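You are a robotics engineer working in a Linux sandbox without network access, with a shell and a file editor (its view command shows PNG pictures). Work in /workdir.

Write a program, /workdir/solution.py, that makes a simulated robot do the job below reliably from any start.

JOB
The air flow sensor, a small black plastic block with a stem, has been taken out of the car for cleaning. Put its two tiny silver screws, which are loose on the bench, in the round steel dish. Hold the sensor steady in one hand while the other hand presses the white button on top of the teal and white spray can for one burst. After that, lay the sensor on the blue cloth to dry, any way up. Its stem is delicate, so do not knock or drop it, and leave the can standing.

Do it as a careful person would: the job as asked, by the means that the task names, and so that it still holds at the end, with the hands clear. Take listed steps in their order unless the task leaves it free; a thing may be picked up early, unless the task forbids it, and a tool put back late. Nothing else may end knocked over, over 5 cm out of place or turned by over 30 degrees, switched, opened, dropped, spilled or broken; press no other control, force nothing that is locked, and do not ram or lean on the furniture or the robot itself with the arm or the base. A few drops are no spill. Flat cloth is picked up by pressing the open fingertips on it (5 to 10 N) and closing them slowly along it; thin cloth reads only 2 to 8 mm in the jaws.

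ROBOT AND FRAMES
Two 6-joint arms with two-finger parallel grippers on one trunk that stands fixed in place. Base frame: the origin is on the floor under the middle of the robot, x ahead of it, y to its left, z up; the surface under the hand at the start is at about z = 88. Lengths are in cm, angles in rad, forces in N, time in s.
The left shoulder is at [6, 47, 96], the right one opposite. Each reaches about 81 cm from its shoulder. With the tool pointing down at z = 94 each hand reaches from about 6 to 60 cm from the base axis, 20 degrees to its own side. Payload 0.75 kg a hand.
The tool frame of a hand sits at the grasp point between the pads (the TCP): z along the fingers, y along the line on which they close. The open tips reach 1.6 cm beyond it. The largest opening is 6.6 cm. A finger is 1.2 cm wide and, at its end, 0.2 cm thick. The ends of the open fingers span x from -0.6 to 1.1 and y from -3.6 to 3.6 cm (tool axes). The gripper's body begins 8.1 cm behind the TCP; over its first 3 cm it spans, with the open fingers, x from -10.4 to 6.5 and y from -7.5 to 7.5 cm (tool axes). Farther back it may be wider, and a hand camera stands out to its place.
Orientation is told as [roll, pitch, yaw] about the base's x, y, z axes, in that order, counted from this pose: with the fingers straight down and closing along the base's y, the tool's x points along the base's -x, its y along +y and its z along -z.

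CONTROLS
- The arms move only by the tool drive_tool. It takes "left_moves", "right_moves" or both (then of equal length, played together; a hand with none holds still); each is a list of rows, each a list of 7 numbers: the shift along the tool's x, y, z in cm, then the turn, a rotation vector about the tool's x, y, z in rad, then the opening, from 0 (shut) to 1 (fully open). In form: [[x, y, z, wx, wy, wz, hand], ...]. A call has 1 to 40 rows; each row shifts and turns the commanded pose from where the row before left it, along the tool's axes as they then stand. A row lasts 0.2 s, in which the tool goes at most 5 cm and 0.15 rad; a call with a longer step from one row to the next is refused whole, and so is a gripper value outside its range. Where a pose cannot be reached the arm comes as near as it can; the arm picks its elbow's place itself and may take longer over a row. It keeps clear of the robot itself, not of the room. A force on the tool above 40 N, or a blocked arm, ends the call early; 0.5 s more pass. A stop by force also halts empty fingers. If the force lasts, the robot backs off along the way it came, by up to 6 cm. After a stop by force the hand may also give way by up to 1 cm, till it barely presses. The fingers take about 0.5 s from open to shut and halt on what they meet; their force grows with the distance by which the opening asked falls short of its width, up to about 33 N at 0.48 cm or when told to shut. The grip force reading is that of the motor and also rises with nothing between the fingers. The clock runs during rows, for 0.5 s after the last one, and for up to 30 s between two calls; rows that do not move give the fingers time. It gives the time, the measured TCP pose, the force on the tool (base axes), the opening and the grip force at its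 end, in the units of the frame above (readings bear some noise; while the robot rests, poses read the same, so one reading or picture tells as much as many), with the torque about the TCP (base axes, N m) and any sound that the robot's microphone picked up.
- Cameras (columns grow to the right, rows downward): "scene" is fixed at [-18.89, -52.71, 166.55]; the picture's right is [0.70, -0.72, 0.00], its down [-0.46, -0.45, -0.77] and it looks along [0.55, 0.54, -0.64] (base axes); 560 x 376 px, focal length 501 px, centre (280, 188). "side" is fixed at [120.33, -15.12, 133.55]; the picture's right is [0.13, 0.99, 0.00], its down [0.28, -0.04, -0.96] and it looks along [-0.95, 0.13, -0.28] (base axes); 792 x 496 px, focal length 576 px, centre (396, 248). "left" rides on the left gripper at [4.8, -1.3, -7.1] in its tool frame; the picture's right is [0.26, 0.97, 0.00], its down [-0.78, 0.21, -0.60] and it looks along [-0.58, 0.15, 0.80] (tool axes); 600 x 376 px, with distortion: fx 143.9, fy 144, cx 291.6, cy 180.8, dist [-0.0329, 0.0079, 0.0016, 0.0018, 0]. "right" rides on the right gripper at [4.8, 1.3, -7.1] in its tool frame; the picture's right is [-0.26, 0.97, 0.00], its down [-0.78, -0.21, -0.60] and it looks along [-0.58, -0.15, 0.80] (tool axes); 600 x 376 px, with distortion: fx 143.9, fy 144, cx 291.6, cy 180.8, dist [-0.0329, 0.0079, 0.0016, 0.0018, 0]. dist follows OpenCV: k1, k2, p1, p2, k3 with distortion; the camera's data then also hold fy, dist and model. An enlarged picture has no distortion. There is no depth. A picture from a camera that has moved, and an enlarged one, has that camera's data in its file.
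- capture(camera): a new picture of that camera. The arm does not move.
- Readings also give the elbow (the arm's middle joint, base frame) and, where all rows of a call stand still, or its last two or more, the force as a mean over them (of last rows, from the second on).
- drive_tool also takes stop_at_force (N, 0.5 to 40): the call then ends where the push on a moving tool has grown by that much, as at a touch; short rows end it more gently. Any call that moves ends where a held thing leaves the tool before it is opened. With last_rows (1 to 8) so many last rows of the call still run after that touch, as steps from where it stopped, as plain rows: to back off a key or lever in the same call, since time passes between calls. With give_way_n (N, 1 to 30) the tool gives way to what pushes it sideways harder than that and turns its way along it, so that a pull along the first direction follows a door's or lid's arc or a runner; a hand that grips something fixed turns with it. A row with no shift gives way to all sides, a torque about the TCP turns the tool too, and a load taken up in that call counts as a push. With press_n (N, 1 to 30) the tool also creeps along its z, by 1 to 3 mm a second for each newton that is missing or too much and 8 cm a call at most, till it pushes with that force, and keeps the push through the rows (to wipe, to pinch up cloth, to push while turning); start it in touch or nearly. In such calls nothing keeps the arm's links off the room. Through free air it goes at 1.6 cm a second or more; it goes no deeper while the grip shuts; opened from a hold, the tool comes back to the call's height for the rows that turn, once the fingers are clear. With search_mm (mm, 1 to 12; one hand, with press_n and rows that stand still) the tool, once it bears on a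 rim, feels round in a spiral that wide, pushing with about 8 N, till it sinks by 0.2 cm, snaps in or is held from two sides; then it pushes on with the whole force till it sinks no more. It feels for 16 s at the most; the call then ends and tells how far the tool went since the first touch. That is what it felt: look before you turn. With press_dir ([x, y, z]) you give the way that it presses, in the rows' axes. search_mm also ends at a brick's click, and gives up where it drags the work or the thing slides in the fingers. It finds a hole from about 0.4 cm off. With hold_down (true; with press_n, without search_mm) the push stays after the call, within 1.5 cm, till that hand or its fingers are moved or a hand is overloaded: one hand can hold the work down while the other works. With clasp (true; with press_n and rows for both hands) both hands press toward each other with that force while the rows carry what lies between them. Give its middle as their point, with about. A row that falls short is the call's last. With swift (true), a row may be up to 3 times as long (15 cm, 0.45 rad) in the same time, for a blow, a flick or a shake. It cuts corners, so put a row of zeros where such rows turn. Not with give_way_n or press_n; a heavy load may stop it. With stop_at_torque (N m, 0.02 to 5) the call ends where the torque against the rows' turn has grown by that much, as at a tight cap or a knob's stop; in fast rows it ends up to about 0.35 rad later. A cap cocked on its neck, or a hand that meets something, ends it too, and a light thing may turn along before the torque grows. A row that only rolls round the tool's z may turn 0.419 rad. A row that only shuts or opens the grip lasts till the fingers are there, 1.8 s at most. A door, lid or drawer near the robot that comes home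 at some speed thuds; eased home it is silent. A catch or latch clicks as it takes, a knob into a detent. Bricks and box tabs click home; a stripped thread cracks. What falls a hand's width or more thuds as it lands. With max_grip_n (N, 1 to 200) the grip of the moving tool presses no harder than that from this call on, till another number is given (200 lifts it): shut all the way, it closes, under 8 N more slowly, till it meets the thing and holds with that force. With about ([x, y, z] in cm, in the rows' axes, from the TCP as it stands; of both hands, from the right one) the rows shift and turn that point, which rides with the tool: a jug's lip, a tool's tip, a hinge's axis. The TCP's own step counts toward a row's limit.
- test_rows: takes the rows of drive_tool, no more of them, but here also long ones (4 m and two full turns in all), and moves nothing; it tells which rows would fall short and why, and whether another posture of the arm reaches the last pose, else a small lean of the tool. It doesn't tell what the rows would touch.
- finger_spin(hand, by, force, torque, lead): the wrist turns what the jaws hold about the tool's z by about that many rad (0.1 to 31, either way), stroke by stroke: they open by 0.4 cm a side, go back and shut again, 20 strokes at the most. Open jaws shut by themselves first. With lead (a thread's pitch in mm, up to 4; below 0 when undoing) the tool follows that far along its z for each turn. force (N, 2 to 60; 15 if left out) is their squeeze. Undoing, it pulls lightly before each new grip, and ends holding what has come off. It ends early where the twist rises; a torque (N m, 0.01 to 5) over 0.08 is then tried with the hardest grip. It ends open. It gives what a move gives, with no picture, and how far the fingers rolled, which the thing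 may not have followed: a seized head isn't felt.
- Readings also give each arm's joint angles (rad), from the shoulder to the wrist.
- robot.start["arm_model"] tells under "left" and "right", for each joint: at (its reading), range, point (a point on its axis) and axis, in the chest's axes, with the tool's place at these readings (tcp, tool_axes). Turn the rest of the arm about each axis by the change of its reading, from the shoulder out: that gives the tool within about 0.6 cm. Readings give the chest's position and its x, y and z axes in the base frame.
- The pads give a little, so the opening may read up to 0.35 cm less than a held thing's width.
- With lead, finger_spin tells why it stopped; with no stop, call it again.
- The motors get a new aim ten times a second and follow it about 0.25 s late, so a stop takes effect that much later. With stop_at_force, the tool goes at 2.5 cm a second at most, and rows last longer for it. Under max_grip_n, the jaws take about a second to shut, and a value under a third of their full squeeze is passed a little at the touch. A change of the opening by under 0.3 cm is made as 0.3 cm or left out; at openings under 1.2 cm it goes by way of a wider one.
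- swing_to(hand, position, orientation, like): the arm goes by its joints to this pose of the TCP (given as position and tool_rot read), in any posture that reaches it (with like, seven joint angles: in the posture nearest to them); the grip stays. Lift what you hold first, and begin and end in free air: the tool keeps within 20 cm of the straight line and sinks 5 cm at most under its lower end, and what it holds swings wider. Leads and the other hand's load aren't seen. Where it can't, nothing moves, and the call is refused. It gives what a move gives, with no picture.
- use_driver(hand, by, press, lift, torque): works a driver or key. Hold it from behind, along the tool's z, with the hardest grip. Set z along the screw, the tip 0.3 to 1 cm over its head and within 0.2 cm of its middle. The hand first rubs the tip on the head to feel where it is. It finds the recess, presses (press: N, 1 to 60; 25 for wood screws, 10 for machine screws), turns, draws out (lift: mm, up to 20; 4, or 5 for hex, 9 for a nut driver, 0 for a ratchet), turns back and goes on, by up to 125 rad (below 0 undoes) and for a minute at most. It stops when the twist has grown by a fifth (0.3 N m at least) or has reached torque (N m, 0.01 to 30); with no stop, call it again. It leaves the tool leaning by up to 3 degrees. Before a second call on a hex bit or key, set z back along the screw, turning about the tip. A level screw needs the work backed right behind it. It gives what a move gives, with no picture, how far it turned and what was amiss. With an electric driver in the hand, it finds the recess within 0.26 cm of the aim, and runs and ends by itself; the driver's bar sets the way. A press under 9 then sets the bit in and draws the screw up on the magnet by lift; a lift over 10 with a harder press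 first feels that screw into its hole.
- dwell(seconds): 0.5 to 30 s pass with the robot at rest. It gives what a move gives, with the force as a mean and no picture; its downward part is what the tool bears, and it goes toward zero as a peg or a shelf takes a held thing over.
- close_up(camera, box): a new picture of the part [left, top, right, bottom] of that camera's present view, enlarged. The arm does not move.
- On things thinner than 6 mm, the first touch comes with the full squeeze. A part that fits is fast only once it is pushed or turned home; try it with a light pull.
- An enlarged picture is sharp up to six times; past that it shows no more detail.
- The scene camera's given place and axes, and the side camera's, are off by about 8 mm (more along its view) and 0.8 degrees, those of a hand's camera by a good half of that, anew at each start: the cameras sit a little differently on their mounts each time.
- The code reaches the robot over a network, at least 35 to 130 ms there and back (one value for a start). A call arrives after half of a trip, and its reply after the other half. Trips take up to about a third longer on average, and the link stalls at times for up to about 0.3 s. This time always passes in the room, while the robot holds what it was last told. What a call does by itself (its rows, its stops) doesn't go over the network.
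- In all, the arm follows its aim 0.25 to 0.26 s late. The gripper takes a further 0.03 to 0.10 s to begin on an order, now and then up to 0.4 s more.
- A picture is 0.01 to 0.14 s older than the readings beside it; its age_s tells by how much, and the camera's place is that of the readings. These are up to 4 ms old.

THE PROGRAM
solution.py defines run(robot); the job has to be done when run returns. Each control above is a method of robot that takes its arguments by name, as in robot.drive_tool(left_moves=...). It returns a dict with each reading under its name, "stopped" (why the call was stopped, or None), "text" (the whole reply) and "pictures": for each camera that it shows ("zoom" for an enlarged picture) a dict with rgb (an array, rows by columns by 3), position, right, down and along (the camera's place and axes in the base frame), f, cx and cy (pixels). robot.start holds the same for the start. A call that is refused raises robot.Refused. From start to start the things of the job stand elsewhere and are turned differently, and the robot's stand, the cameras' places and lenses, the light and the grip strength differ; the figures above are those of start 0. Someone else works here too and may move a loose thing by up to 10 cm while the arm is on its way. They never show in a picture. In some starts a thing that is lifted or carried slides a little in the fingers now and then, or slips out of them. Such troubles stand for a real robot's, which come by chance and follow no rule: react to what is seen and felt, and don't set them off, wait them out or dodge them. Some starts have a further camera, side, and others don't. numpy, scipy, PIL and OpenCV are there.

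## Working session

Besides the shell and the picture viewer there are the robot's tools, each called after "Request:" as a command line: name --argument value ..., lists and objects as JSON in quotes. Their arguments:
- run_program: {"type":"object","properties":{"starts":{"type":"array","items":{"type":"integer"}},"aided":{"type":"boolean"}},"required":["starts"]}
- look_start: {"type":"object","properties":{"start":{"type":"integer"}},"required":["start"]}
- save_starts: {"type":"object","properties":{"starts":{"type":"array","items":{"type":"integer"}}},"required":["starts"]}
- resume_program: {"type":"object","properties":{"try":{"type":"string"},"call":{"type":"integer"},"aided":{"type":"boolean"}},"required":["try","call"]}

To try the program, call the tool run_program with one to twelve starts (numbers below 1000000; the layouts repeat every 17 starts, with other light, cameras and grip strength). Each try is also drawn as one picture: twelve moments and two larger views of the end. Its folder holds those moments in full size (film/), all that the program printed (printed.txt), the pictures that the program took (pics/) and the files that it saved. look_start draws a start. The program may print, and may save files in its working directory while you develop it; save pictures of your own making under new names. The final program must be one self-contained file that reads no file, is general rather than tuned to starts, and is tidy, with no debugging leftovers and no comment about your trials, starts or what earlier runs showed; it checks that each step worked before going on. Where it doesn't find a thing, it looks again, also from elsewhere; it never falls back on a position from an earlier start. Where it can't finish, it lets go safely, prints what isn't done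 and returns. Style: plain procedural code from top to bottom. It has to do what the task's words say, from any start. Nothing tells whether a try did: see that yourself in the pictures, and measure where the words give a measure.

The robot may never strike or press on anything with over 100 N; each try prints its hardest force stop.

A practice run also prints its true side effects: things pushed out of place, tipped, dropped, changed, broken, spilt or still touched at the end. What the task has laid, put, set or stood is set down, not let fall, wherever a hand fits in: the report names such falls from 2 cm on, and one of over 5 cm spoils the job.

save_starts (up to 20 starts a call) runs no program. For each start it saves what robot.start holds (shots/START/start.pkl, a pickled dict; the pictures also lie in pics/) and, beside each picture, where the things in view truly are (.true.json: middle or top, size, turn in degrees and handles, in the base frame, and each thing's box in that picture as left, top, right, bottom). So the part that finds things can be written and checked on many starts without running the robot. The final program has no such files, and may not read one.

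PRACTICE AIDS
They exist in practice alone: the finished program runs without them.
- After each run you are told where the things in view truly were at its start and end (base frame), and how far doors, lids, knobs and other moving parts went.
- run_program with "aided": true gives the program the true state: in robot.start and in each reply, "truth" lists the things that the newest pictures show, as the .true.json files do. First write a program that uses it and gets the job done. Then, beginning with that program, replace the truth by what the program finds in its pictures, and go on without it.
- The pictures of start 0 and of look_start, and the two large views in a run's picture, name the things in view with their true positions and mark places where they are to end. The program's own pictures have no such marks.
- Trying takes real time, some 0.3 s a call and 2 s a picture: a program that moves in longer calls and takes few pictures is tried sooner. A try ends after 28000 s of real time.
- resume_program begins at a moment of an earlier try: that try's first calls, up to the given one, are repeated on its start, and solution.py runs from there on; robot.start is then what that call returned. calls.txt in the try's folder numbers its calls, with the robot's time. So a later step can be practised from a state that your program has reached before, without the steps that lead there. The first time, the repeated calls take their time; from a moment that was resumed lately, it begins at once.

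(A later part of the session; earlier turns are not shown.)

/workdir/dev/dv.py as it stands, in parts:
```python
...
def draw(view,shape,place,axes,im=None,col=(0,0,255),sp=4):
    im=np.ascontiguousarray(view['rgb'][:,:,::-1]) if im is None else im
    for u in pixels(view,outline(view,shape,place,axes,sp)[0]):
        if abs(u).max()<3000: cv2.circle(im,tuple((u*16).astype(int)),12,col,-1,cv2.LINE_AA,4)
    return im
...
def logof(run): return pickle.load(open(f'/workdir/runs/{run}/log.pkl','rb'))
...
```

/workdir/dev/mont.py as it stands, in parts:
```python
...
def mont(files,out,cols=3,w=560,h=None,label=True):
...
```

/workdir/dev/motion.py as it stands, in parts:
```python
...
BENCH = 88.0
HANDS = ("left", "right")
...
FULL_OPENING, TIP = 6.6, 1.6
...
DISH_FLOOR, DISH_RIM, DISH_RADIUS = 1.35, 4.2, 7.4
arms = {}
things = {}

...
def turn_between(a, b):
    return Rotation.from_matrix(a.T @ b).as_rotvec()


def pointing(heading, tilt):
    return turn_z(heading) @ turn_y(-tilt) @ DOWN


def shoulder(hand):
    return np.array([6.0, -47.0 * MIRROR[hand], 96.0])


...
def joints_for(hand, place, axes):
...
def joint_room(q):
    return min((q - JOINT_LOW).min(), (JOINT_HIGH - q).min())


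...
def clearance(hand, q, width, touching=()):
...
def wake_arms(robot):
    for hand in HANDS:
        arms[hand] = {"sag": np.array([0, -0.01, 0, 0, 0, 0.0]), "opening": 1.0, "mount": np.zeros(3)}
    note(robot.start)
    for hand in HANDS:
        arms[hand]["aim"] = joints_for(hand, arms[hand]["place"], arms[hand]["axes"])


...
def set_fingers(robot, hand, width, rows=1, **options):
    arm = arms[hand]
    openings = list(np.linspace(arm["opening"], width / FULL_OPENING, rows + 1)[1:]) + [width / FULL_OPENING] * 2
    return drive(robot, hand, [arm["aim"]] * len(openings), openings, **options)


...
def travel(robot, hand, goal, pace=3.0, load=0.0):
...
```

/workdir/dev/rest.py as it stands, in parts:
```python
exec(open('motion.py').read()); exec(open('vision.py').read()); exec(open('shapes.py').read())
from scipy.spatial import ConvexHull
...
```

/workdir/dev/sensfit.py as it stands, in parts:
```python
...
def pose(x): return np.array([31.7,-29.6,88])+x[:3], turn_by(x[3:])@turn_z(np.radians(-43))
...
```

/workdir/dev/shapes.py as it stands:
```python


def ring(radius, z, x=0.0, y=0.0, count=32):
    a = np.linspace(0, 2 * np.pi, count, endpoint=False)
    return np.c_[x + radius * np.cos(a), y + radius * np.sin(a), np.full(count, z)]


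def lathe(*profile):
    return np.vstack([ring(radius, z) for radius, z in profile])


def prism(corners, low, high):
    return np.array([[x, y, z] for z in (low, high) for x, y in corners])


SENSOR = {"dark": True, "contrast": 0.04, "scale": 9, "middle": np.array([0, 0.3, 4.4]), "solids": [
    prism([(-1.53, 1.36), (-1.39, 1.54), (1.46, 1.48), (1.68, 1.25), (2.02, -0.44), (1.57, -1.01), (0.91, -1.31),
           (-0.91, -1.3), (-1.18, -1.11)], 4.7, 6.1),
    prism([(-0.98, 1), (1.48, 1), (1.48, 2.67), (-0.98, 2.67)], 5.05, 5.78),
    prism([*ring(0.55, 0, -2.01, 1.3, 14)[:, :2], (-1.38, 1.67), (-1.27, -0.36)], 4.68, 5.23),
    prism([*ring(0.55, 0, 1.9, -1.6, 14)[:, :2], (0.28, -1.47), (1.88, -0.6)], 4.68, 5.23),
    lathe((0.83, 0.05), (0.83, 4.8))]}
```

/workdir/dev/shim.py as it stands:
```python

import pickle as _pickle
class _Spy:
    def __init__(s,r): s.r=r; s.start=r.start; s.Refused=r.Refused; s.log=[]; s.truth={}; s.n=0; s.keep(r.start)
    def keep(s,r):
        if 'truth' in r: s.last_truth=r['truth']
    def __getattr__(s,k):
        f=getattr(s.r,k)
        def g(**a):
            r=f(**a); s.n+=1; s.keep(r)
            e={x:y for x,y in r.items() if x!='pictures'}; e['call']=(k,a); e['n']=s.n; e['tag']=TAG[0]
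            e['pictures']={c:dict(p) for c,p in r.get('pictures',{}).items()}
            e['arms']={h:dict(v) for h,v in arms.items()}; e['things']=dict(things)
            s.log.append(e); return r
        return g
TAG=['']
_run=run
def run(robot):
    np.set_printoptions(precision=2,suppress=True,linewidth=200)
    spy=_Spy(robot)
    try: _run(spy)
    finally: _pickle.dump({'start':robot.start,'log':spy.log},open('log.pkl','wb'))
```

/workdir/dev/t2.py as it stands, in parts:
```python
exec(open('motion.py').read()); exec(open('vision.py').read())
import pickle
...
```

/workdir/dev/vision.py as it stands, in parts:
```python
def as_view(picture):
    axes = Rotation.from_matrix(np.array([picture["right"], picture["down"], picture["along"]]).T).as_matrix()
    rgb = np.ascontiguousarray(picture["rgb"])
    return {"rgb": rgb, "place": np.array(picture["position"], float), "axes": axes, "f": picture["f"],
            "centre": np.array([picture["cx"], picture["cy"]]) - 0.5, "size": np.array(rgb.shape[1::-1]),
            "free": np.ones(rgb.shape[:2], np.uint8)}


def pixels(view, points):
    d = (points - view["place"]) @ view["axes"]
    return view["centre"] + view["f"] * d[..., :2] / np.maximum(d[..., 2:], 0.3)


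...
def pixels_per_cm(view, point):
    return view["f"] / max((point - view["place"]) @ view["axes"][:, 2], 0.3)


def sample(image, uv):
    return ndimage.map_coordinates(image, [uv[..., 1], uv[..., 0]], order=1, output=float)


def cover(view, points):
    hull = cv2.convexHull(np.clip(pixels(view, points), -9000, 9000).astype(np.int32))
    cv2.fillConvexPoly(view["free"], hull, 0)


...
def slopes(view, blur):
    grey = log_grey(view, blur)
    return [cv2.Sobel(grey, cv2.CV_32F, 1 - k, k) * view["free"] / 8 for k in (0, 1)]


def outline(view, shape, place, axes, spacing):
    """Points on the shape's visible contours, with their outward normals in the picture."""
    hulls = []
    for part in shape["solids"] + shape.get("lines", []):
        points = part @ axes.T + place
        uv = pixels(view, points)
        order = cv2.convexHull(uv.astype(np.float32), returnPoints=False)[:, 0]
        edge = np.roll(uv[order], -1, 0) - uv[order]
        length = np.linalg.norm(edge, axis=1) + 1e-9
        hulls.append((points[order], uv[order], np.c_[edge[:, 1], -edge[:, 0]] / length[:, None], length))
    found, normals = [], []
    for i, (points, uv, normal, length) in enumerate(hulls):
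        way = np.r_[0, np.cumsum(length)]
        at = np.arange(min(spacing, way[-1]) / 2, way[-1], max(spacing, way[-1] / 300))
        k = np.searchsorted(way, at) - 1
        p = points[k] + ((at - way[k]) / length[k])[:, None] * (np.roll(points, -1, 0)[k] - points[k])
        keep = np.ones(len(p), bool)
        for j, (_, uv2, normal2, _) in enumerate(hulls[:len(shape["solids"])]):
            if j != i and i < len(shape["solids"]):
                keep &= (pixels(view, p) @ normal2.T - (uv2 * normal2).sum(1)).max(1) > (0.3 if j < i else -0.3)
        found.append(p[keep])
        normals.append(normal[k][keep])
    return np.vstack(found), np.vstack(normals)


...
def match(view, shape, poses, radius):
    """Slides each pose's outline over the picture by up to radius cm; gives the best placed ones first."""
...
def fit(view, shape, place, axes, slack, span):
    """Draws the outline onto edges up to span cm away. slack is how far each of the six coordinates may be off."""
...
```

View /workdir/dev/m.png

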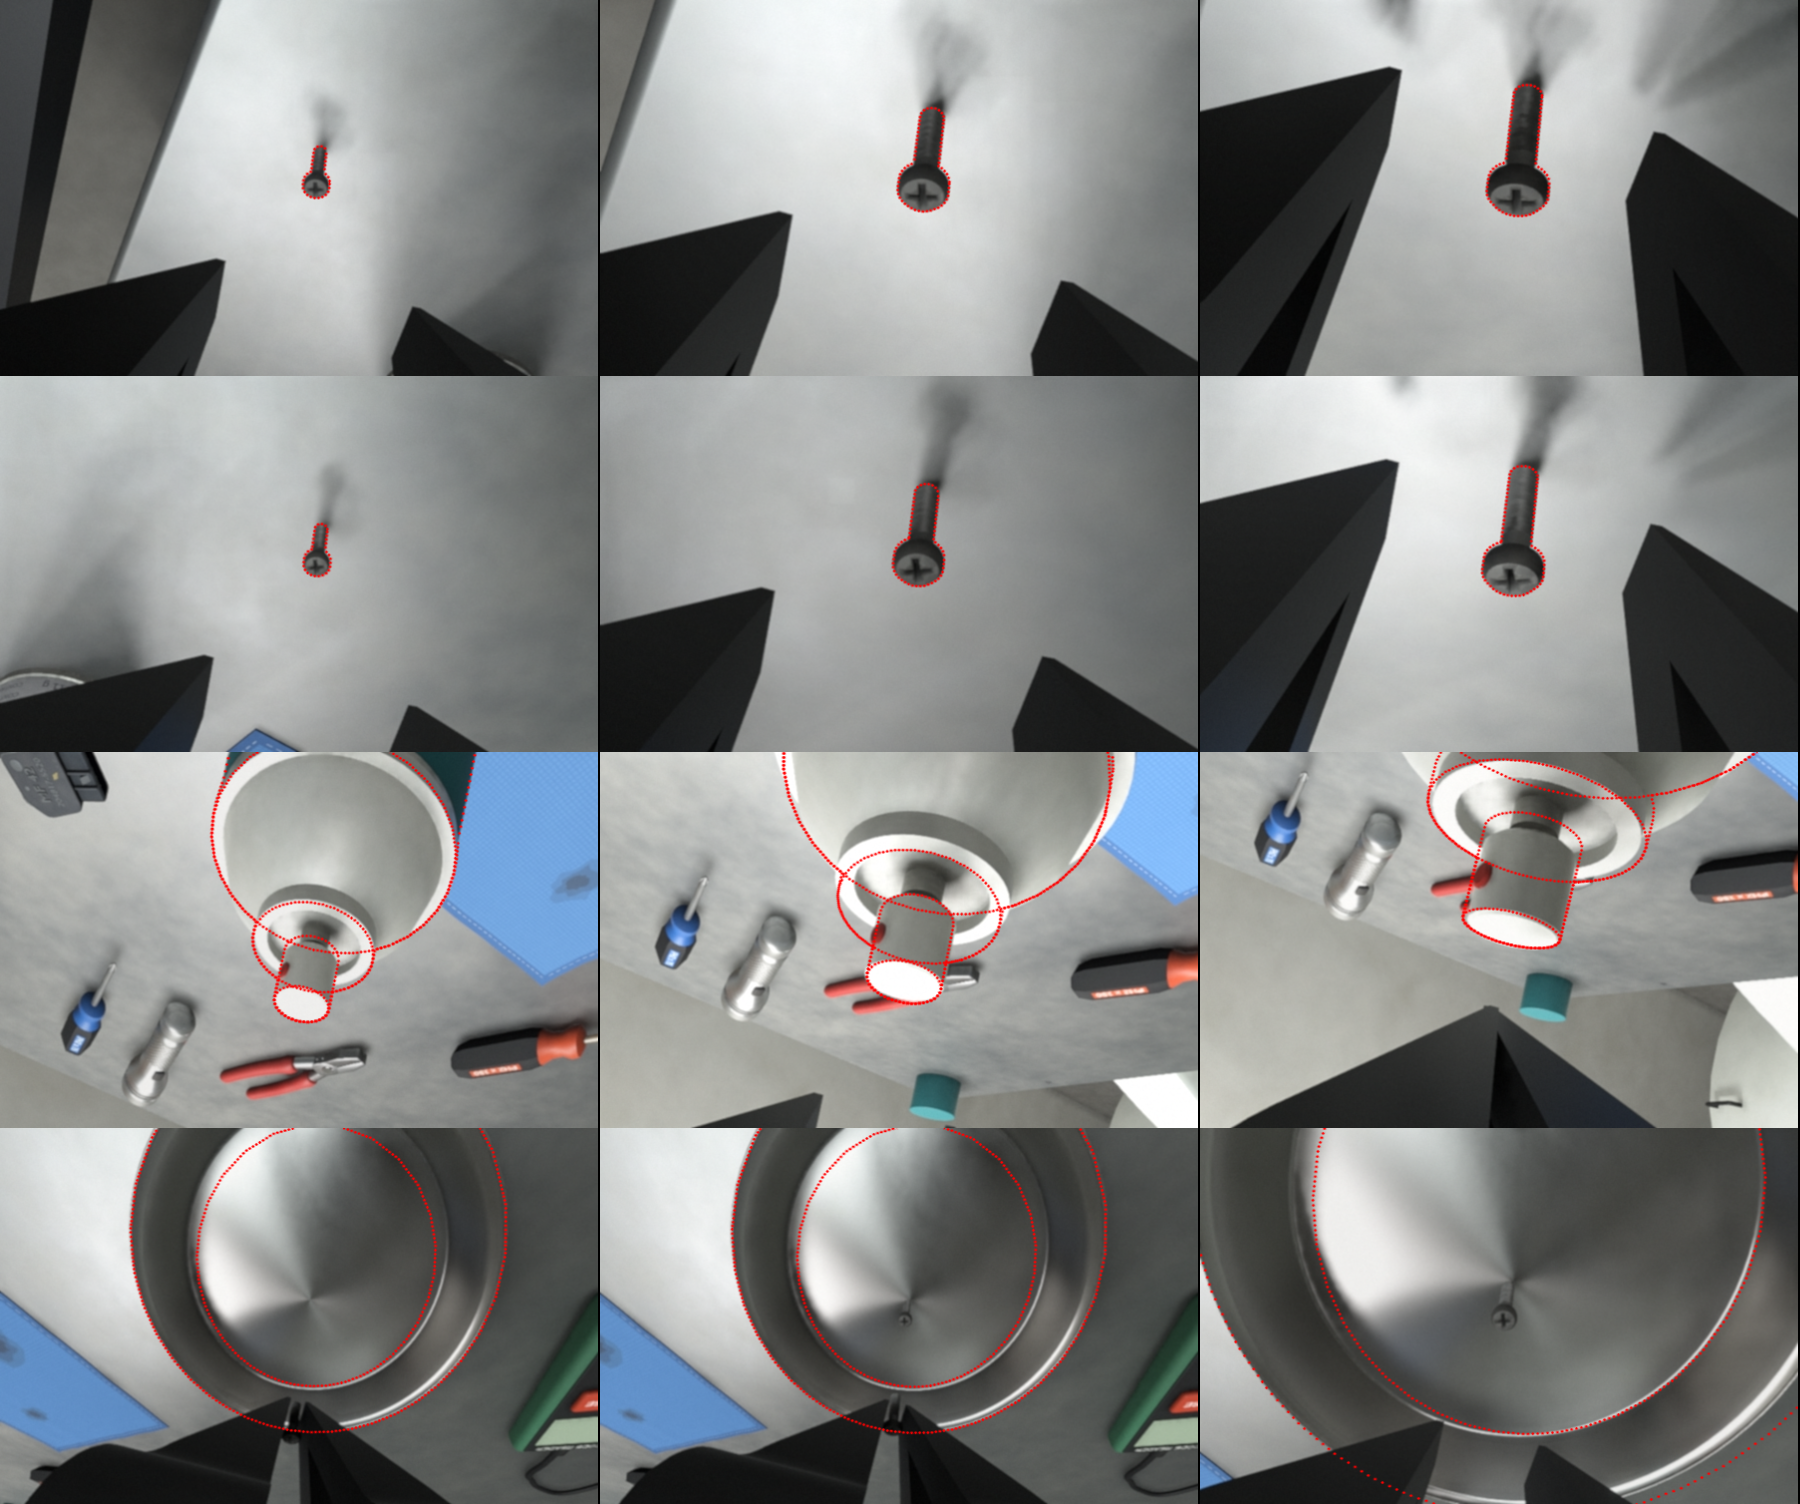

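```bash
cd /workdir/dev; python3 - <<'E'
s=open('vision.py').read()
s=s.replace('for part in shape["solids"] + shape.get("lines", []):','for part in shape["parts"]:')
s=s.replace('''        for j, (_, uv2, normal2, _) in enumerate(hulls[:len(shape["solids"])]):
            if j != i and i < len(shape["solids"]):''','''        for j, (_, uv2, normal2, _) in enumerate(hulls):
            if j < i or (j > i and not shape["stacked"]):''')
s=s.replace('''        p = points[k] + ((at - way[k]) / length[k])[:, None] * (np.roll(points, -1, 0)[k] - points[k])
''','''        share, depth = (at - way[k]) / length[k], np.maximum((points - view["place"]) @ view["axes"][:, 2], 0.3)
        share = share * depth[k] / (share * depth[k] + (1 - share) * np.roll(depth, -1)[k])
        p = points[k] + share[:, None] * (np.roll(points, -1, 0)[k] - points[k])
''')
open('vision.py','w').write(s)
s=open('shapes.py').read().replace('"solids"','"stacked": False, "parts"'); open('shapes.py','w').write(s)
E
cat > t6.py <<'E'
for f in 'motion shapes vision dv'.split(): exec(open(f+'.py').read())
L={e['n']:e for e in logof('005_start0')['log']}
def hv(n,M=np.array([0.18,-0.05,-0.42])):
    e=L[n]; v=as_view(e['pictures']['zoom']); a=e['arms']['left']
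    if e['call'][1]['camera']=='left': v['place']=v['place']-a['axes']@M
    return v
V=[hv(n) for n in (39,44,49)]+[as_view(e['pictures']['zoom']) for e in logof('007_start0')['log'] if 'zoom' in e['pictures']][:1]
for e in logof('004_start0')['log']: 
    if 'zoom' in e['pictures'] and len(V)<7: V.append(as_view(e['pictures']['zoom']))
V.append(hv(52))
names='rb zb rci rc zc zc0 d1r d1z d2r d2z d3r rch zch zch0 zt'.split()
P=dict(zip(names,[0.76,18.6,1.25,1.68,18.2,17.8,1.6,17.8,2.55,16.9,3.0,3.36,15.8,15.5,7.3]))
def can(P):
    g=lambda k:P[k]
    return {"dark":False,"contrast":0.02,"scale":8,"middle":np.array([0,0,17.]),"stacked":True,"parts":[ring(g('rb'),20),lathe((g('rb'),20),(g('rb'),g('zb'))),ring(g('rci'),g('zc')),ring(g('rc'),g('zc')),lathe((g('rc'),g('zc')),(g('rc'),g('zc0'))),
     lathe((g('d1r'),g('zc0')),(g('d2r'),g('d2z')),(g('d3r'),g('zch'))),lathe((g('rch'),g('zch')),(g('rch'),g('zch0'))),lathe((3.3,g('zch0')),(3.3,g('zt'))),lathe((3.3,g('zt')),(3.3,0))]}
poses=[]
for v in V:
    s0,p,R=match(v,can(P),[(np.array([37,-13,88.]),np.eye(3))],3.0)[0]; poses.append((p,R))
G=[slopes(v,1.5) for v in V]; use=[0,1,2,3,len(V)-1]
def cost(P):
    t=0
    for i in use:
        v=V[i];X,n=outline(v,can(P),*poses[i],3); uv=pixels(v,X); t+=np.sqrt(abs(sample(G[i][0],uv)*n[:,0]+sample(G[i][1],uv)*n[:,1])).sum()/len(uv)
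    return t
for it in range(5):
    for i,v in enumerate(V):
        s,p,R=fit(v,can(P),*poses[i],[2,2,.5,.04,.04,.04],0.4 if it<2 else 0.15); poses[i]=(p,R)
        if it==4: print(i,s,p+R@[0,0,20],np.degrees(turn_between(np.eye(3),R)))
    for k in names:
        ds=np.arange(-.3,.31,.03)*(3 if k=='zt' else 1)*(0.3 if it>2 or k[0]=='r' else 1); P[k]+=ds[np.argmax([cost({**P,k:P[k]+d}) for d in ds])]
print({k:round(v,2) for k,v in P.items()})
mont([draw(v,can(P),*p) for v,p in zip(V,poses)],'m.png',3,600)
E
python3 t6.py
```

```text
Traceback (most recent call last):
  File "/workdir/dev/t6.py", line 8, in <module>
    for e in logof('004_start0')['log']:
             ~~~~~~~~~~~~~~~~~~~^^^^^^^
TypeError: list indices must be integers or slices, not str
```

View /workdir/dev/m.png

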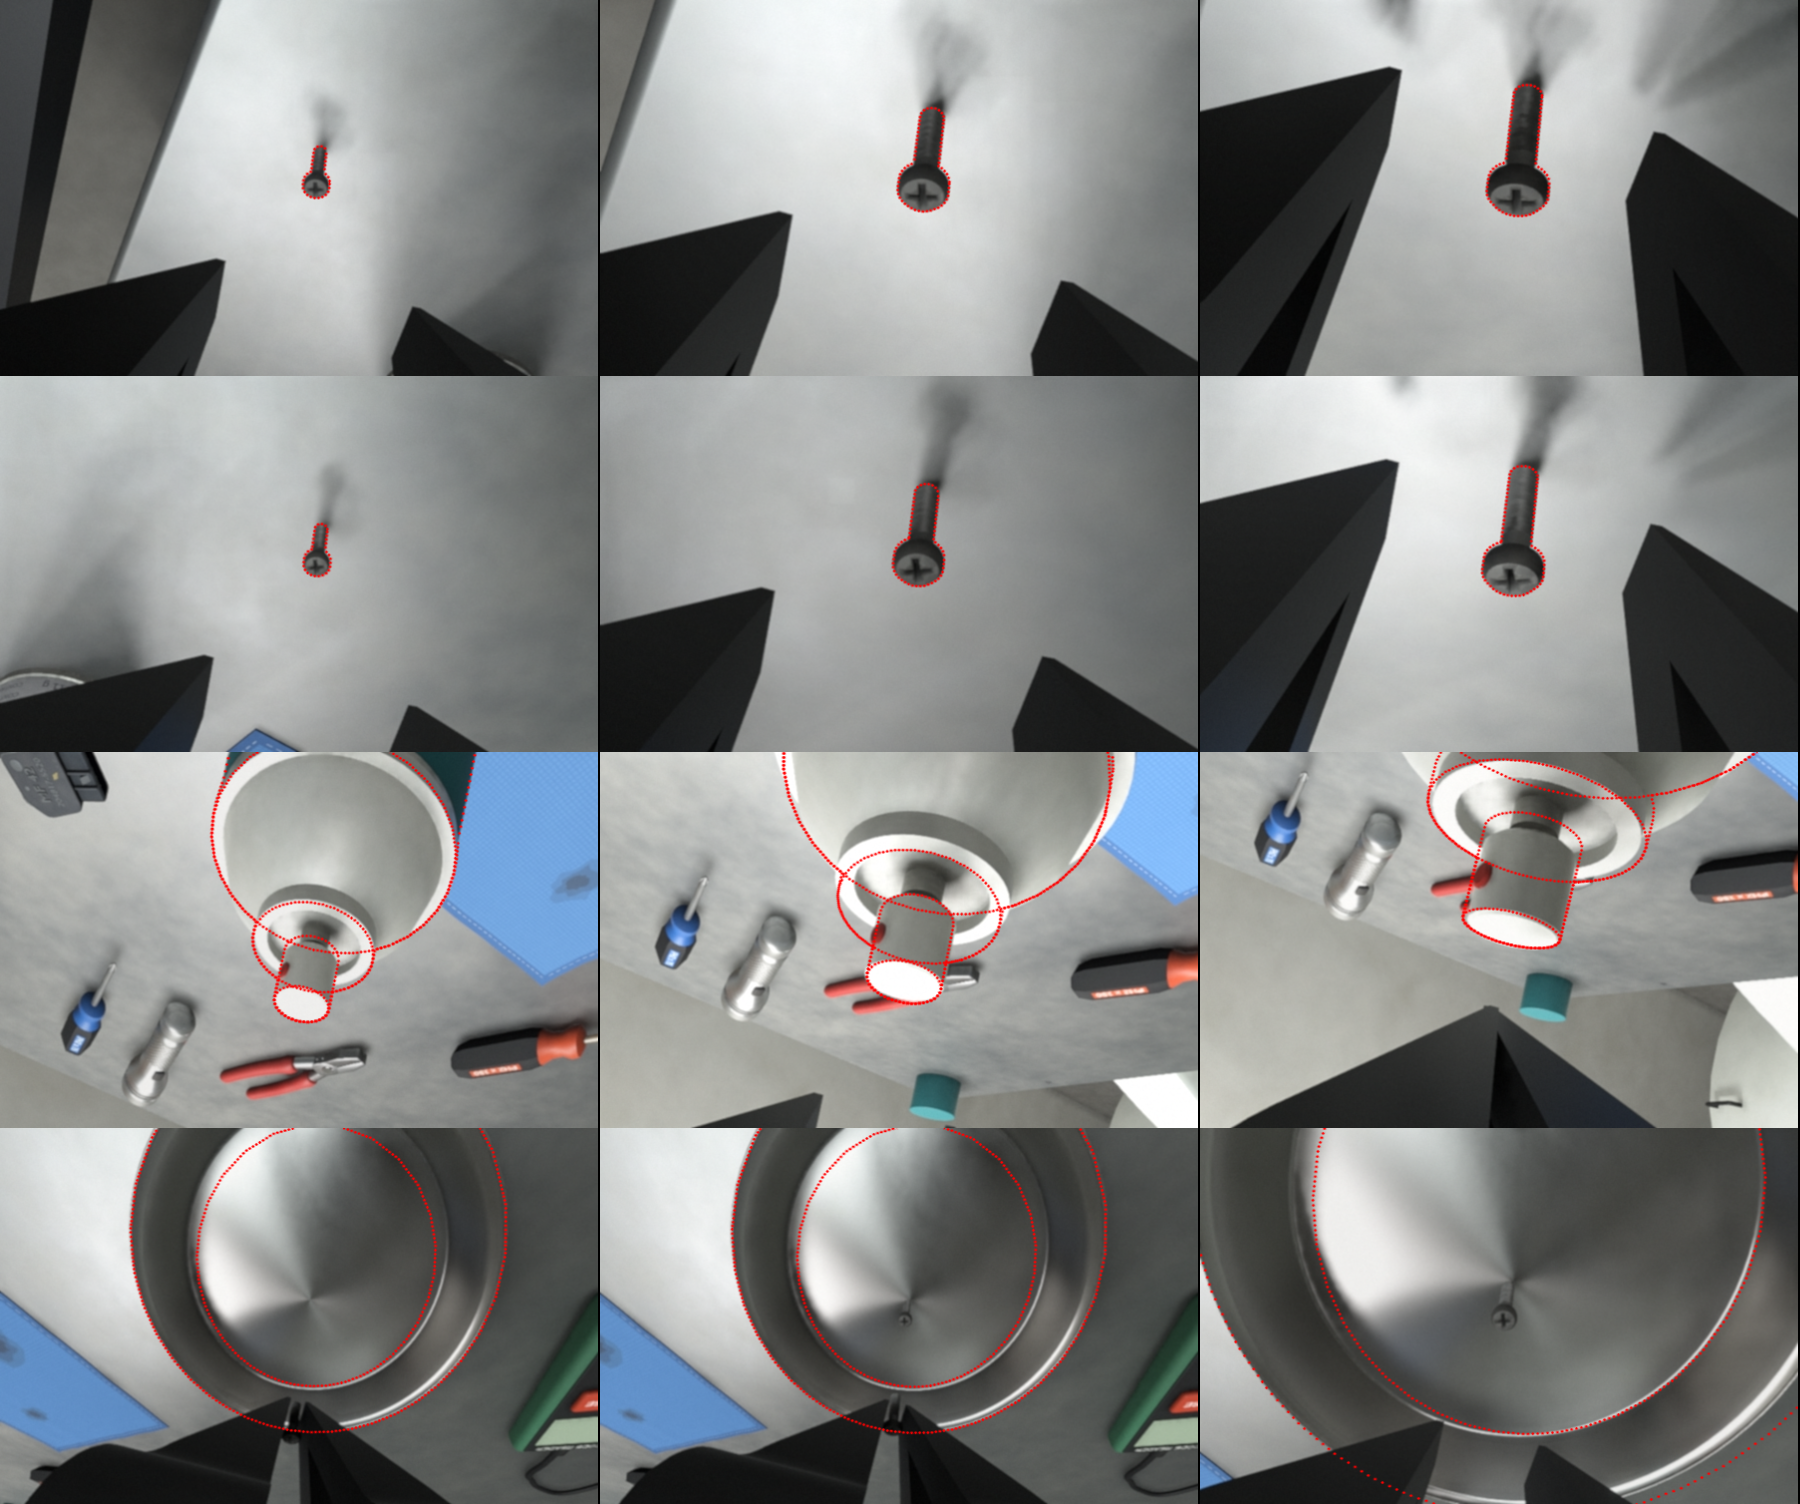

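```bash
cd /workdir/dev; python3 - <<'E'
s=open('t6.py').read()
s=s.replace("""for e in logof('004_start0')['log']: 
    if 'zoom' in e['pictures'] and len(V)<7: V.append(as_view(e['pictures']['zoom']))
""","")
open('t6.py','w').write(s)
E
python3 t6.py
```

```text
0 0.5685117433774604 [ 37.33 -13.03 107.63] [ 0.27 -0.19 -0.09]
1 0.35688539888015425 [ 37.26 -13.06 107.79] [ 0.44 -0.17  0.08]
2 0.24532440168661354 [ 37.25 -13.14 107.77] [ 0.3  -0.45  0.01]
3 0.7319581122727153 [ 37.76 -12.48 107.71] [0.09 0.74 1.  ]
4 0.5843632839795473 [ 37.56 -12.46 107.65] [0.05 0.82 0.66]
{'rb': np.float64(0.74), 'zb': np.float64(18.61), 'rci': np.float64(1.29), 'rc': np.float64(1.67), 'zc': np.float64(18.19), 'zc0': np.float64(17.81), 'd1r': np.float64(1.64), 'd1z': np.float64(16.72), 'd2r': np.float64(2.67), 'd2z': np.float64(16.91), 'd3r': np.float64(3.02), 'rch': np.float64(3.39), 'zch': np.float64(15.8), 'zch0': np.float64(15.45), 'zt': np.float64(7.61)}
```

View /workdir/dev/m.png

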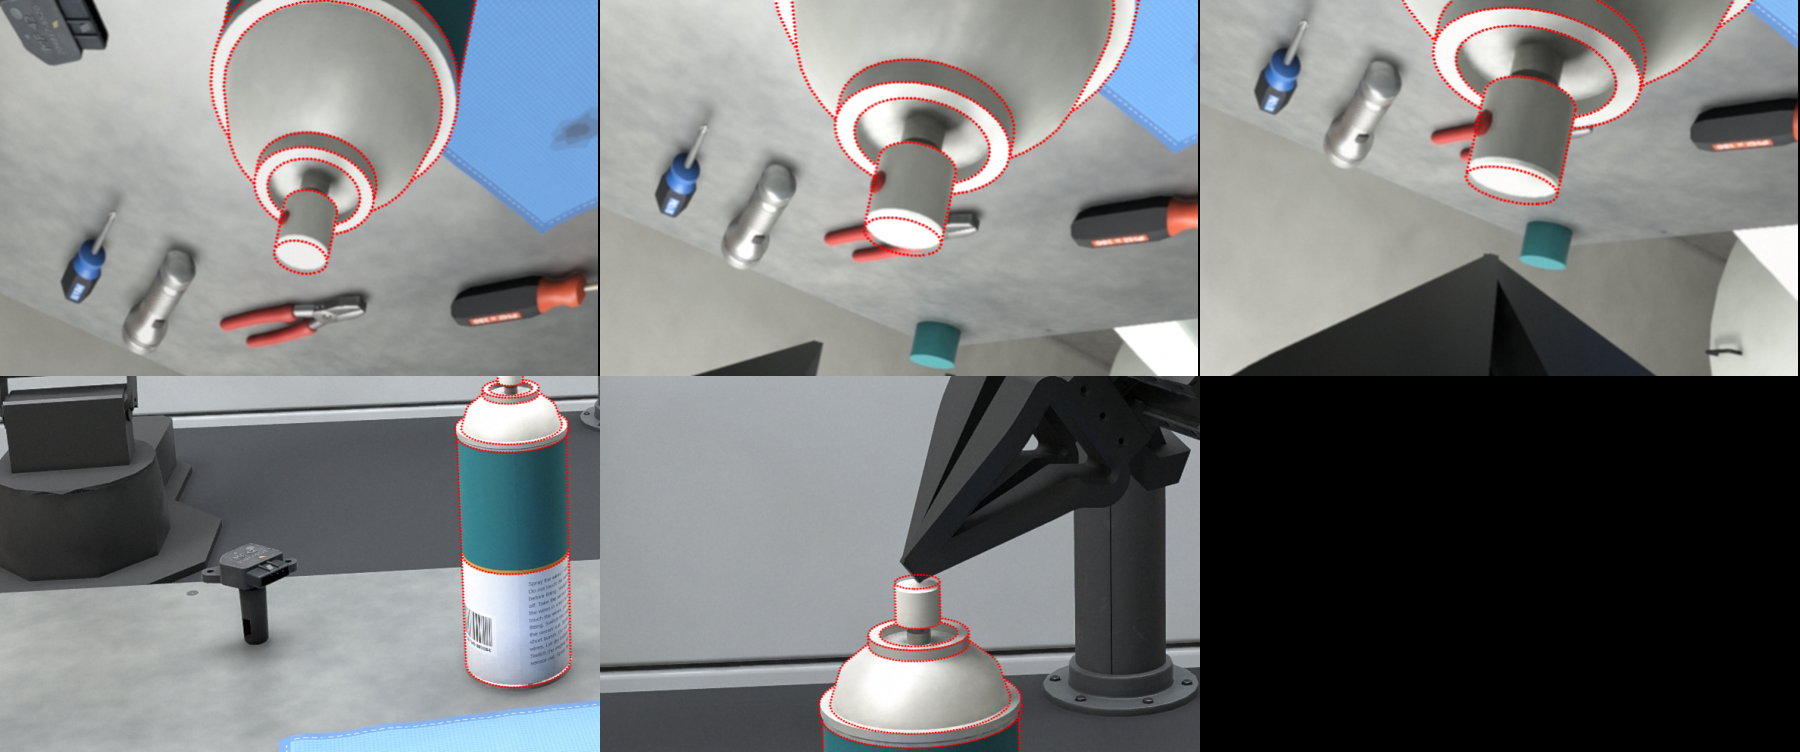

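```bash
cd /workdir/dev; df -h /workdir | tail -1; cat > shapes.py <<'E'


def ring(radius, z, x=0.0, y=0.0, count=32):
    a = np.linspace(0, 2 * np.pi, count, endpoint=False)
    return np.c_[x + radius * np.cos(a), y + radius * np.sin(a), np.full(count, z)]


def lathe(*profile):
    return np.vstack([ring(radius, z) for radius, z in profile])


def prism(corners, low, high):
    return np.array([[x, y, z] for z in (low, high) for x, y in corners])


def fingers(width, margin=0.0):
    one = np.array([[0.75, 0, 1.6], [-0.45, 0, 1.6], [0.75, 0.15, 1.6], [-0.45, 0.15, 1.6],
                    [0.55, 0, -4.4], [-0.45, 0, -4.4], [1.93, 2.85, -4.4], [-0.45, 2.85, -4.4]])
    one = one + margin * np.sign(one - [0.15, 0.1, 0]) + [0, width / 2, 0]
    return {"dark": True, "stacked": False, "contrast": 0.04, "scale": 14, "middle": np.array([0, 0, 1.0]),
            "parts": [one, one * [1, -1, 1]]}


SENSOR = {"dark": True, "stacked": False, "contrast": 0.04, "scale": 9, "middle": np.array([0, 0.3, 4.4]), "parts": [
    prism([(-1.53, 1.36), (-1.39, 1.54), (1.46, 1.48), (1.68, 1.25), (2.02, -0.44), (1.57, -1.01), (0.91, -1.31),
           (-0.91, -1.3), (-1.18, -1.11)], 4.7, 6.1),
    prism([(-0.98, 1), (1.48, 1), (1.48, 2.67), (-0.98, 2.67)], 5.05, 5.78),
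    prism([*ring(0.55, 0, -2.01, 1.3, 14)[:, :2], (-1.38, 1.67), (-1.27, -0.36)], 4.68, 5.23),
    prism([*ring(0.55, 0, 1.9, -1.6, 14)[:, :2], (0.28, -1.47), (1.88, -0.6)], 4.68, 5.23),
    lathe((0.83, 0.0), (0.83, 4.8))]}
SCREW = {"dark": False, "stacked": False, "contrast": 0.015, "scale": 20, "middle": np.array([0, 0, 1.3]), "parts": [
    lathe((0.35, 1.4), (0.35, 1.6), (0.27, 1.7)), lathe((0.175, 0.0), (0.175, 1.45))]}
CAN = {"dark": False, "stacked": True, "contrast": 0.02, "scale": 8, "middle": np.array([0, 0, 16.0]), "parts": [
    ring(0.74, 20), lathe((0.74, 20), (0.74, 18.7)), ring(1.29, 18.3), ring(1.67, 18.3), lathe((1.67, 18.3), (1.67, 17.9)),
    lathe((1.64, 17.9), (2.67, 17.0), (3.02, 15.9)), ring(3.39, 15.9), lathe((3.39, 15.9), (3.39, 15.55)),
    lathe((3.3, 15.55), (3.3, 7.7)), lathe((3.3, 7.7), (3.3, 0))]}
DISH = {"dark": False, "stacked": True, "contrast": 0.02, "scale": 4, "middle": np.array([0, 0, DISH_RIM]), "parts": [
    ring(DISH_RADIUS, DISH_RIM), lathe((7.1, DISH_RIM), (6.2, DISH_FLOOR))]}
E
cat > looking.py <<'E'


def wake_cameras(robot):
    cameras.clear()
    for name, picture in robot.start["pictures"].items():
        view = cameras[name] = as_view(picture)
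        if name in HANDS:
            arm = arms[name]
            view["place"], view["axes"] = (view["place"] - arm["place"]) @ arm["axes"], arm["axes"].T @ view["axes"]


def hide_fingers(view, hand):
    arm = arms[hand]
    knuckles = prism([(x, y) for x in (-9, 2.7) for y in (-9, 9)], -6.5, -3.2)
    for part in fingers(arm["width"], 0.12)["parts"] + [knuckles]:
        cover(view, part @ arm["axes"].T + arm["place"])


def whole_view(camera):
    view = dict(cameras[camera])
    if camera in HANDS:
        arm = arms[camera]
        view.update(place=arm["place"] + arm["axes"] @ (view["place"] + arm["mount"]), axes=arm["axes"] @ view["axes"],
                    free=view["free"].copy())
        hide_fingers(view, camera)
    return view


def enlarge(robot, camera, middle, share):
    size = cameras[camera]["size"]
    half = size / 2 * np.clip(share, 1 / 6, 1)
    middle = np.clip(middle, half, size - half)
    box = [int(v) for v in (*(middle - half), *(middle + half))]
    view = as_view(robot.close_up(camera=camera, box=box)["pictures"]["zoom"])
    if camera in HANDS:
        view["place"] = view["place"] + arms[camera]["axes"] @ arms[camera]["mount"]
        hide_fingers(view, camera)
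    return view


def look(robot, camera, point, radius):
    """An enlarged picture of everything within radius cm of the point."""
    whole = whole_view(camera)
    uv = np.clip(pixels(whole, point + radius * np.vstack([np.eye(3), -np.eye(3)]) @ whole["axes"].T), 0, whole["size"])
    return enlarge(robot, camera, (uv.min(0) + uv.max(0)) / 2, (np.ptp(uv, axis=0) / whole["size"]).max())


def tiles(robot, camera, points, scale):
    """Enlarged pictures, at about scale px a cm, that between them show all of the points that the camera sees."""
    whole = whole_view(camera)
    points = points[sample(whole["free"], pixels(whole, points)) > 0.9]
    uv, shares = pixels(whole, points), np.clip([pixels_per_cm(whole, p) / scale for p in points], 0, 1)
    left = shares > 1 / 8
    shares = np.maximum(shares, 1 / 6)
    while left.sum() > 2:
        shows = (np.abs(uv[:, None] - uv) < 0.45 * shares[:, None, None] * whole["size"]).all(2) & (shares[:, None] < 1.5 * shares)
        best = (shows & left).sum(1).argmax()
        left &= ~shows[best]
        yield enlarge(robot, camera, uv[best], shares[best])


def measure_mount(robot, hand):
    """Finds where the hand's camera sits against the fingertips that it sees."""
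    arm, shape = arms[hand], fingers(arms[hand]["width"])
    view = look(robot, hand, arm["place"] + arm["axes"] @ [0, 0, 1.0], 4.0)
    view["free"][:] = 1
    poses = [(arm["place"] + depth * view["axes"][:, 2], arm["axes"]) for depth in np.arange(-2.4, 2.5, 0.4)]
    slack = [2, 2, 2, 0.003, 0.003, 0.003]
    score, place, axes = max((fit(view, shape, *pose[1:], slack, 0.3) for pose in match(view, shape, poses, 1.6)[:3]),
                             key=lambda result: result[0])
    if score > 0.3:
        arm["mount"] = arm["mount"] + (arm["place"] - place + (arm["axes"] - axes) @ shape["middle"]) @ arm["axes"]
    return score


def bench_points(spacing):
    points = np.array([[x, y, BENCH] for x in np.arange(20, 73, spacing) for y in np.arange(-56, 57, spacing)])
    return points[in_reach(points)]


def in_reach(points):
    distance = np.min([np.linalg.norm((points - shoulder(hand))[..., :2], axis=-1) for hand in HANDS], 0)
    return (distance < 78) & (points[..., 0] > 17) & (points[..., 0] < 74) & (np.abs(points[..., 1]) < 58)


def heading_to(hand, point):
    return np.arctan2(point[1] - shoulder(hand)[1], point[0] - shoulder(hand)[0])


def lookout(hand, target):
    """Joints from which the hand looks at the target from above everything on the bench."""
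    for tilt in (0.35, 0.2, 0.5, 0.05, 0.65, 0.8):
        axes = pointing(heading_to(hand, target), tilt)
        q = joints_for(hand, target - 26 / np.cos(tilt) * axes[:, 2], axes)
        if joint_room(q) > 0.1 and clearance(hand, q, FULL_OPENING) > 3:
            return q
E
sed -i 's/^things = {}/cameras = {}\nthings = {}/' motion.py
cat > exp4.py <<'E'
def run(robot):
    wake_arms(robot); wake_cameras(robot); home={h:arms[h]['q'] for h in HANDS}
    for h in HANDS:
        TAG[0]='mount'; print(h,measure_mount(robot,h),arms[h]['mount'])
    P=bench_points(4)
    for c in cameras:
        if c not in HANDS:
            TAG[0]='tile'; print(c,len(list(tiles(robot,c,P,14))))
    for h,targets in (('left',[(35,10),(52,5)]),('right',[(35,-12),(48,-32)])):
        for t in targets:
            t=np.array([*t,BENCH]); q=lookout(h,t)
            if q is None: print('none',h,t); continue
            travel(robot,h,q); TAG[0]='wide'; enlarge(robot,h,np.array([300,90]),0.7)
            TAG[0]='tile'; print(h,t,arms[h]['q'],len(list(tiles(robot,h,P[np.linalg.norm(P-t,axis=1)<22],14))))
        for w in (3,0):
            set_fingers(robot,h,w); TAG[0]='fingers'; enlarge(robot,h,np.array([300,188]),1)
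        set_fingers(robot,h,6.6)
        travel(robot,h,home[h])
E
cat motion.py shapes.py vision.py looking.py exp4.py shim.py > ../solution.py
```

```text
/dev/vda        252G  1.6G   80G   2% /
```

Request:
run_program --starts '[21,33]' --aided true

```text
start 21: the program ran to its end; ended at 32 s after 50 calls; force stops 0; side effects: none; picture: runs/008_start21/film.png
truly, at the start (base frame, cm): steel parts dish middle [61.3, 8.8, 90.1], turned -174.0 degrees; cross-head screw middle [35.9, 16.5, 88.9], turned -22.0 degrees; air flow sensor middle [31.5, -27.5, 91.0], turned 21.0 degrees; spray button middle [37.0, -13.0, 107.3], slid to -0.0 (shut 0.0, open 0.3); shop cloth middle [53.0, -16.0, 88.1], its own corners [[42.1, -7.2, 88.1], [44.3, -26.9, 88.1], [64.0, -24.9, 88.3], [61.9, -5.0, 88.1]], 100% lying open; sensor cleaner can middle [37.0, -13.0, 97.1], turned -90.0 degrees; cross-head screwdriver middle [54.2, -59.8, 89.3], turned -82.0 degrees; data key middle [58.1, 30.0, 90.7], slid to -0.0 (shut 0.0, open 0.2); read key middle [61.1, 31.7, 90.7], slid to -0.0 (shut 0.0, open 0.2); erase key middle [61.1, 28.3, 90.7], slid to -0.0 (shut 0.0, open 0.2); torch middle [62.0, -61.0, 90.2], turned -78.0 degrees; fault code reader middle [62.3, 30.0, 89.1], turned -90.0 degrees
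truly, at the end (base frame, cm): steel parts dish middle [61.3, 8.8, 90.1], turned -174.0 degrees; cross-head screw middle [35.9, 16.5, 88.9], turned -22.0 degrees; air flow sensor middle [31.5, -27.5, 91.0], turned 21.0 degrees; spray button middle [37.0, -13.0, 107.3], slid to -0.0 (shut 0.0, open 0.3); shop cloth middle [53.0, -16.0, 88.1], its own corners [[42.1, -7.2, 88.1], [44.3, -26.9, 88.1], [64.0, -24.9, 88.3], [61.9, -5.0, 88.1]], 100% lying open; sensor cleaner can middle [37.0, -13.0, 97.1], turned -90.0 degrees; cross-head screwdriver middle [54.2, -59.8, 89.3], turned -82.0 degrees; data key middle [58.1, 30.0, 90.7], slid to -0.0 (shut 0.0, open 0.2); read key middle [61.1, 31.7, 90.7], slid to -0.0 (shut 0.0, open 0.2); torch middle [62.0, -61.0, 90.2], turned -78.0 degrees; erase key middle [61.1, 28.3, 90.7], slid to -0.0 (shut 0.0, open 0.2)
truly, parts that move: spray button slides from 0 (shut) to 3 (open) mm: -0 at the start, -0 to -0 on the way, -0 at the end; data key slides from 0 (shut) to 2 (open) mm: -0 at the start, -0 to -0 on the way, -0 at the end; read key slides from 0 (shut) to 2 (open) mm: -0 at the start, -0 to -0 on the way, -0 at the end; erase key slides from 0 (shut) to 2 (open) mm: -0 at the start, -0 to -0 on the way, -0 at the end
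left 0.331556933054998 [ 0.06 -0.22 -0.17]
right 0.20885596012625463 [0. 0. 0.]
scene 13
side 5
left [35. 10. 88.] [ 0.91 -0.15  1.51 -0.    1.43 -0.01] 3
left [52.  5. 88.] [ 0.75  0.11  1.25 -0.01  1.28  0.02] 2
right [ 35. -12.  88.] [ 0.88 -0.2   1.56 -0.01  1.44  0.01] 3
right [ 48. -32.  88.] [ 0.34 -0.23  1.59  0.01  1.43 -0.01] 2

start 33: the program ran to its end; ended at 31 s after 50 calls; force stops 0; side effects: none; picture: runs/008_start33/film.png
truly, at the start (base frame, cm): steel parts dish middle [53.0, 16.8, 90.1], turned -158.0 degrees; cross-head screw middle [40.0, 1.5, 88.9], turned -58.0 degrees; air flow sensor middle [36.5, -27.7, 91.0], turned -176.0 degrees; spray button middle [37.0, -8.0, 107.3], slid to -0.0 (shut 0.0, open 0.3); shop cloth middle [53.0, -11.0, 88.1], its own corners [[42.1, -2.2, 88.1], [44.3, -21.9, 88.1], [64.0, -19.9, 88.3], [61.9, 0.0, 88.1]], 100% lying open; cross-head screwdriver middle [47.4, -51.8, 89.3], turned -82.0 degrees; torch middle [55.2, -53.0, 90.2], turned -78.0 degrees; data key middle [58.1, 35.0, 90.7], slid to -0.0 (shut 0.0, open 0.2); read key middle [61.1, 36.7, 90.7], slid to -0.0 (shut 0.0, open 0.2); erase key middle [61.1, 33.3, 90.7], slid to -0.0 (shut 0.0, open 0.2); fault code reader middle [62.3, 35.0, 89.1], turned -90.0 degrees; sensor cleaner can middle [37.0, -8.0, 97.1], turned -90.0 degrees
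truly, at the end (base frame, cm): steel parts dish middle [53.0, 16.8, 90.1], turned -158.0 degrees; cross-head screw middle [40.0, 1.5, 88.9], turned -58.0 degrees; air flow sensor middle [36.5, -27.7, 91.0], turned -176.0 degrees; spray button middle [37.0, -8.0, 107.3], slid to -0.0 (shut 0.0, open 0.3); shop cloth middle [53.0, -11.0, 88.1], its own corners [[42.1, -2.2, 88.1], [44.3, -21.9, 88.1], [64.0, -19.9, 88.3], [61.9, 0.0, 88.1]], 100% lying open; cross-head screwdriver middle [47.4, -51.8, 89.3], turned -82.0 degrees; torch middle [55.2, -53.0, 90.2], turned -78.0 degrees; data key middle [58.1, 35.0, 90.7], slid to -0.0 (shut 0.0, open 0.2); read key middle [61.1, 36.7, 90.7], slid to -0.0 (shut 0.0, open 0.2); erase key middle [61.1, 33.3, 90.7], slid to -0.0 (shut 0.0, open 0.2); fault code reader middle [62.3, 35.0, 89.1], turned -90.0 degrees; sensor cleaner can middle [37.0, -8.0, 97.1], turned -90.0 degrees
truly, parts that move: spray button slides from 0 (shut) to 3 (open) mm: -0 at the start, -0 to -0 on the way, -0 at the end; data key slides from 0 (shut) to 2 (open) mm: -0 at the start, -0 to -0 on the way, -0 at the end; read key slides from 0 (shut) to 2 (open) mm: -0 at the start, -0 to -0 on the way, -0 at the end; erase key slides from 0 (shut) to 2 (open) mm: -0 at the start, -0 to -0 on the way, -0 at the end
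left 0.2357396057841606 [0. 0. 0.]
right 0.272151739094782 [0. 0. 0.]
scene 14
side 3
left [35. 10. 88.] [ 0.91 -0.15  1.51 -0.01  1.43 -0.01] 3
left [52.  5. 88.] [0.74 0.11 1.25 0.   1.29 0.01] 2
right [ 35. -12.  88.] [ 0.89 -0.2   1.57 -0.01  1.43  0.01] 3
right [ 48. -32.  88.] [ 0.34 -0.25  1.6   0.01  1.43 -0.01] 3
```

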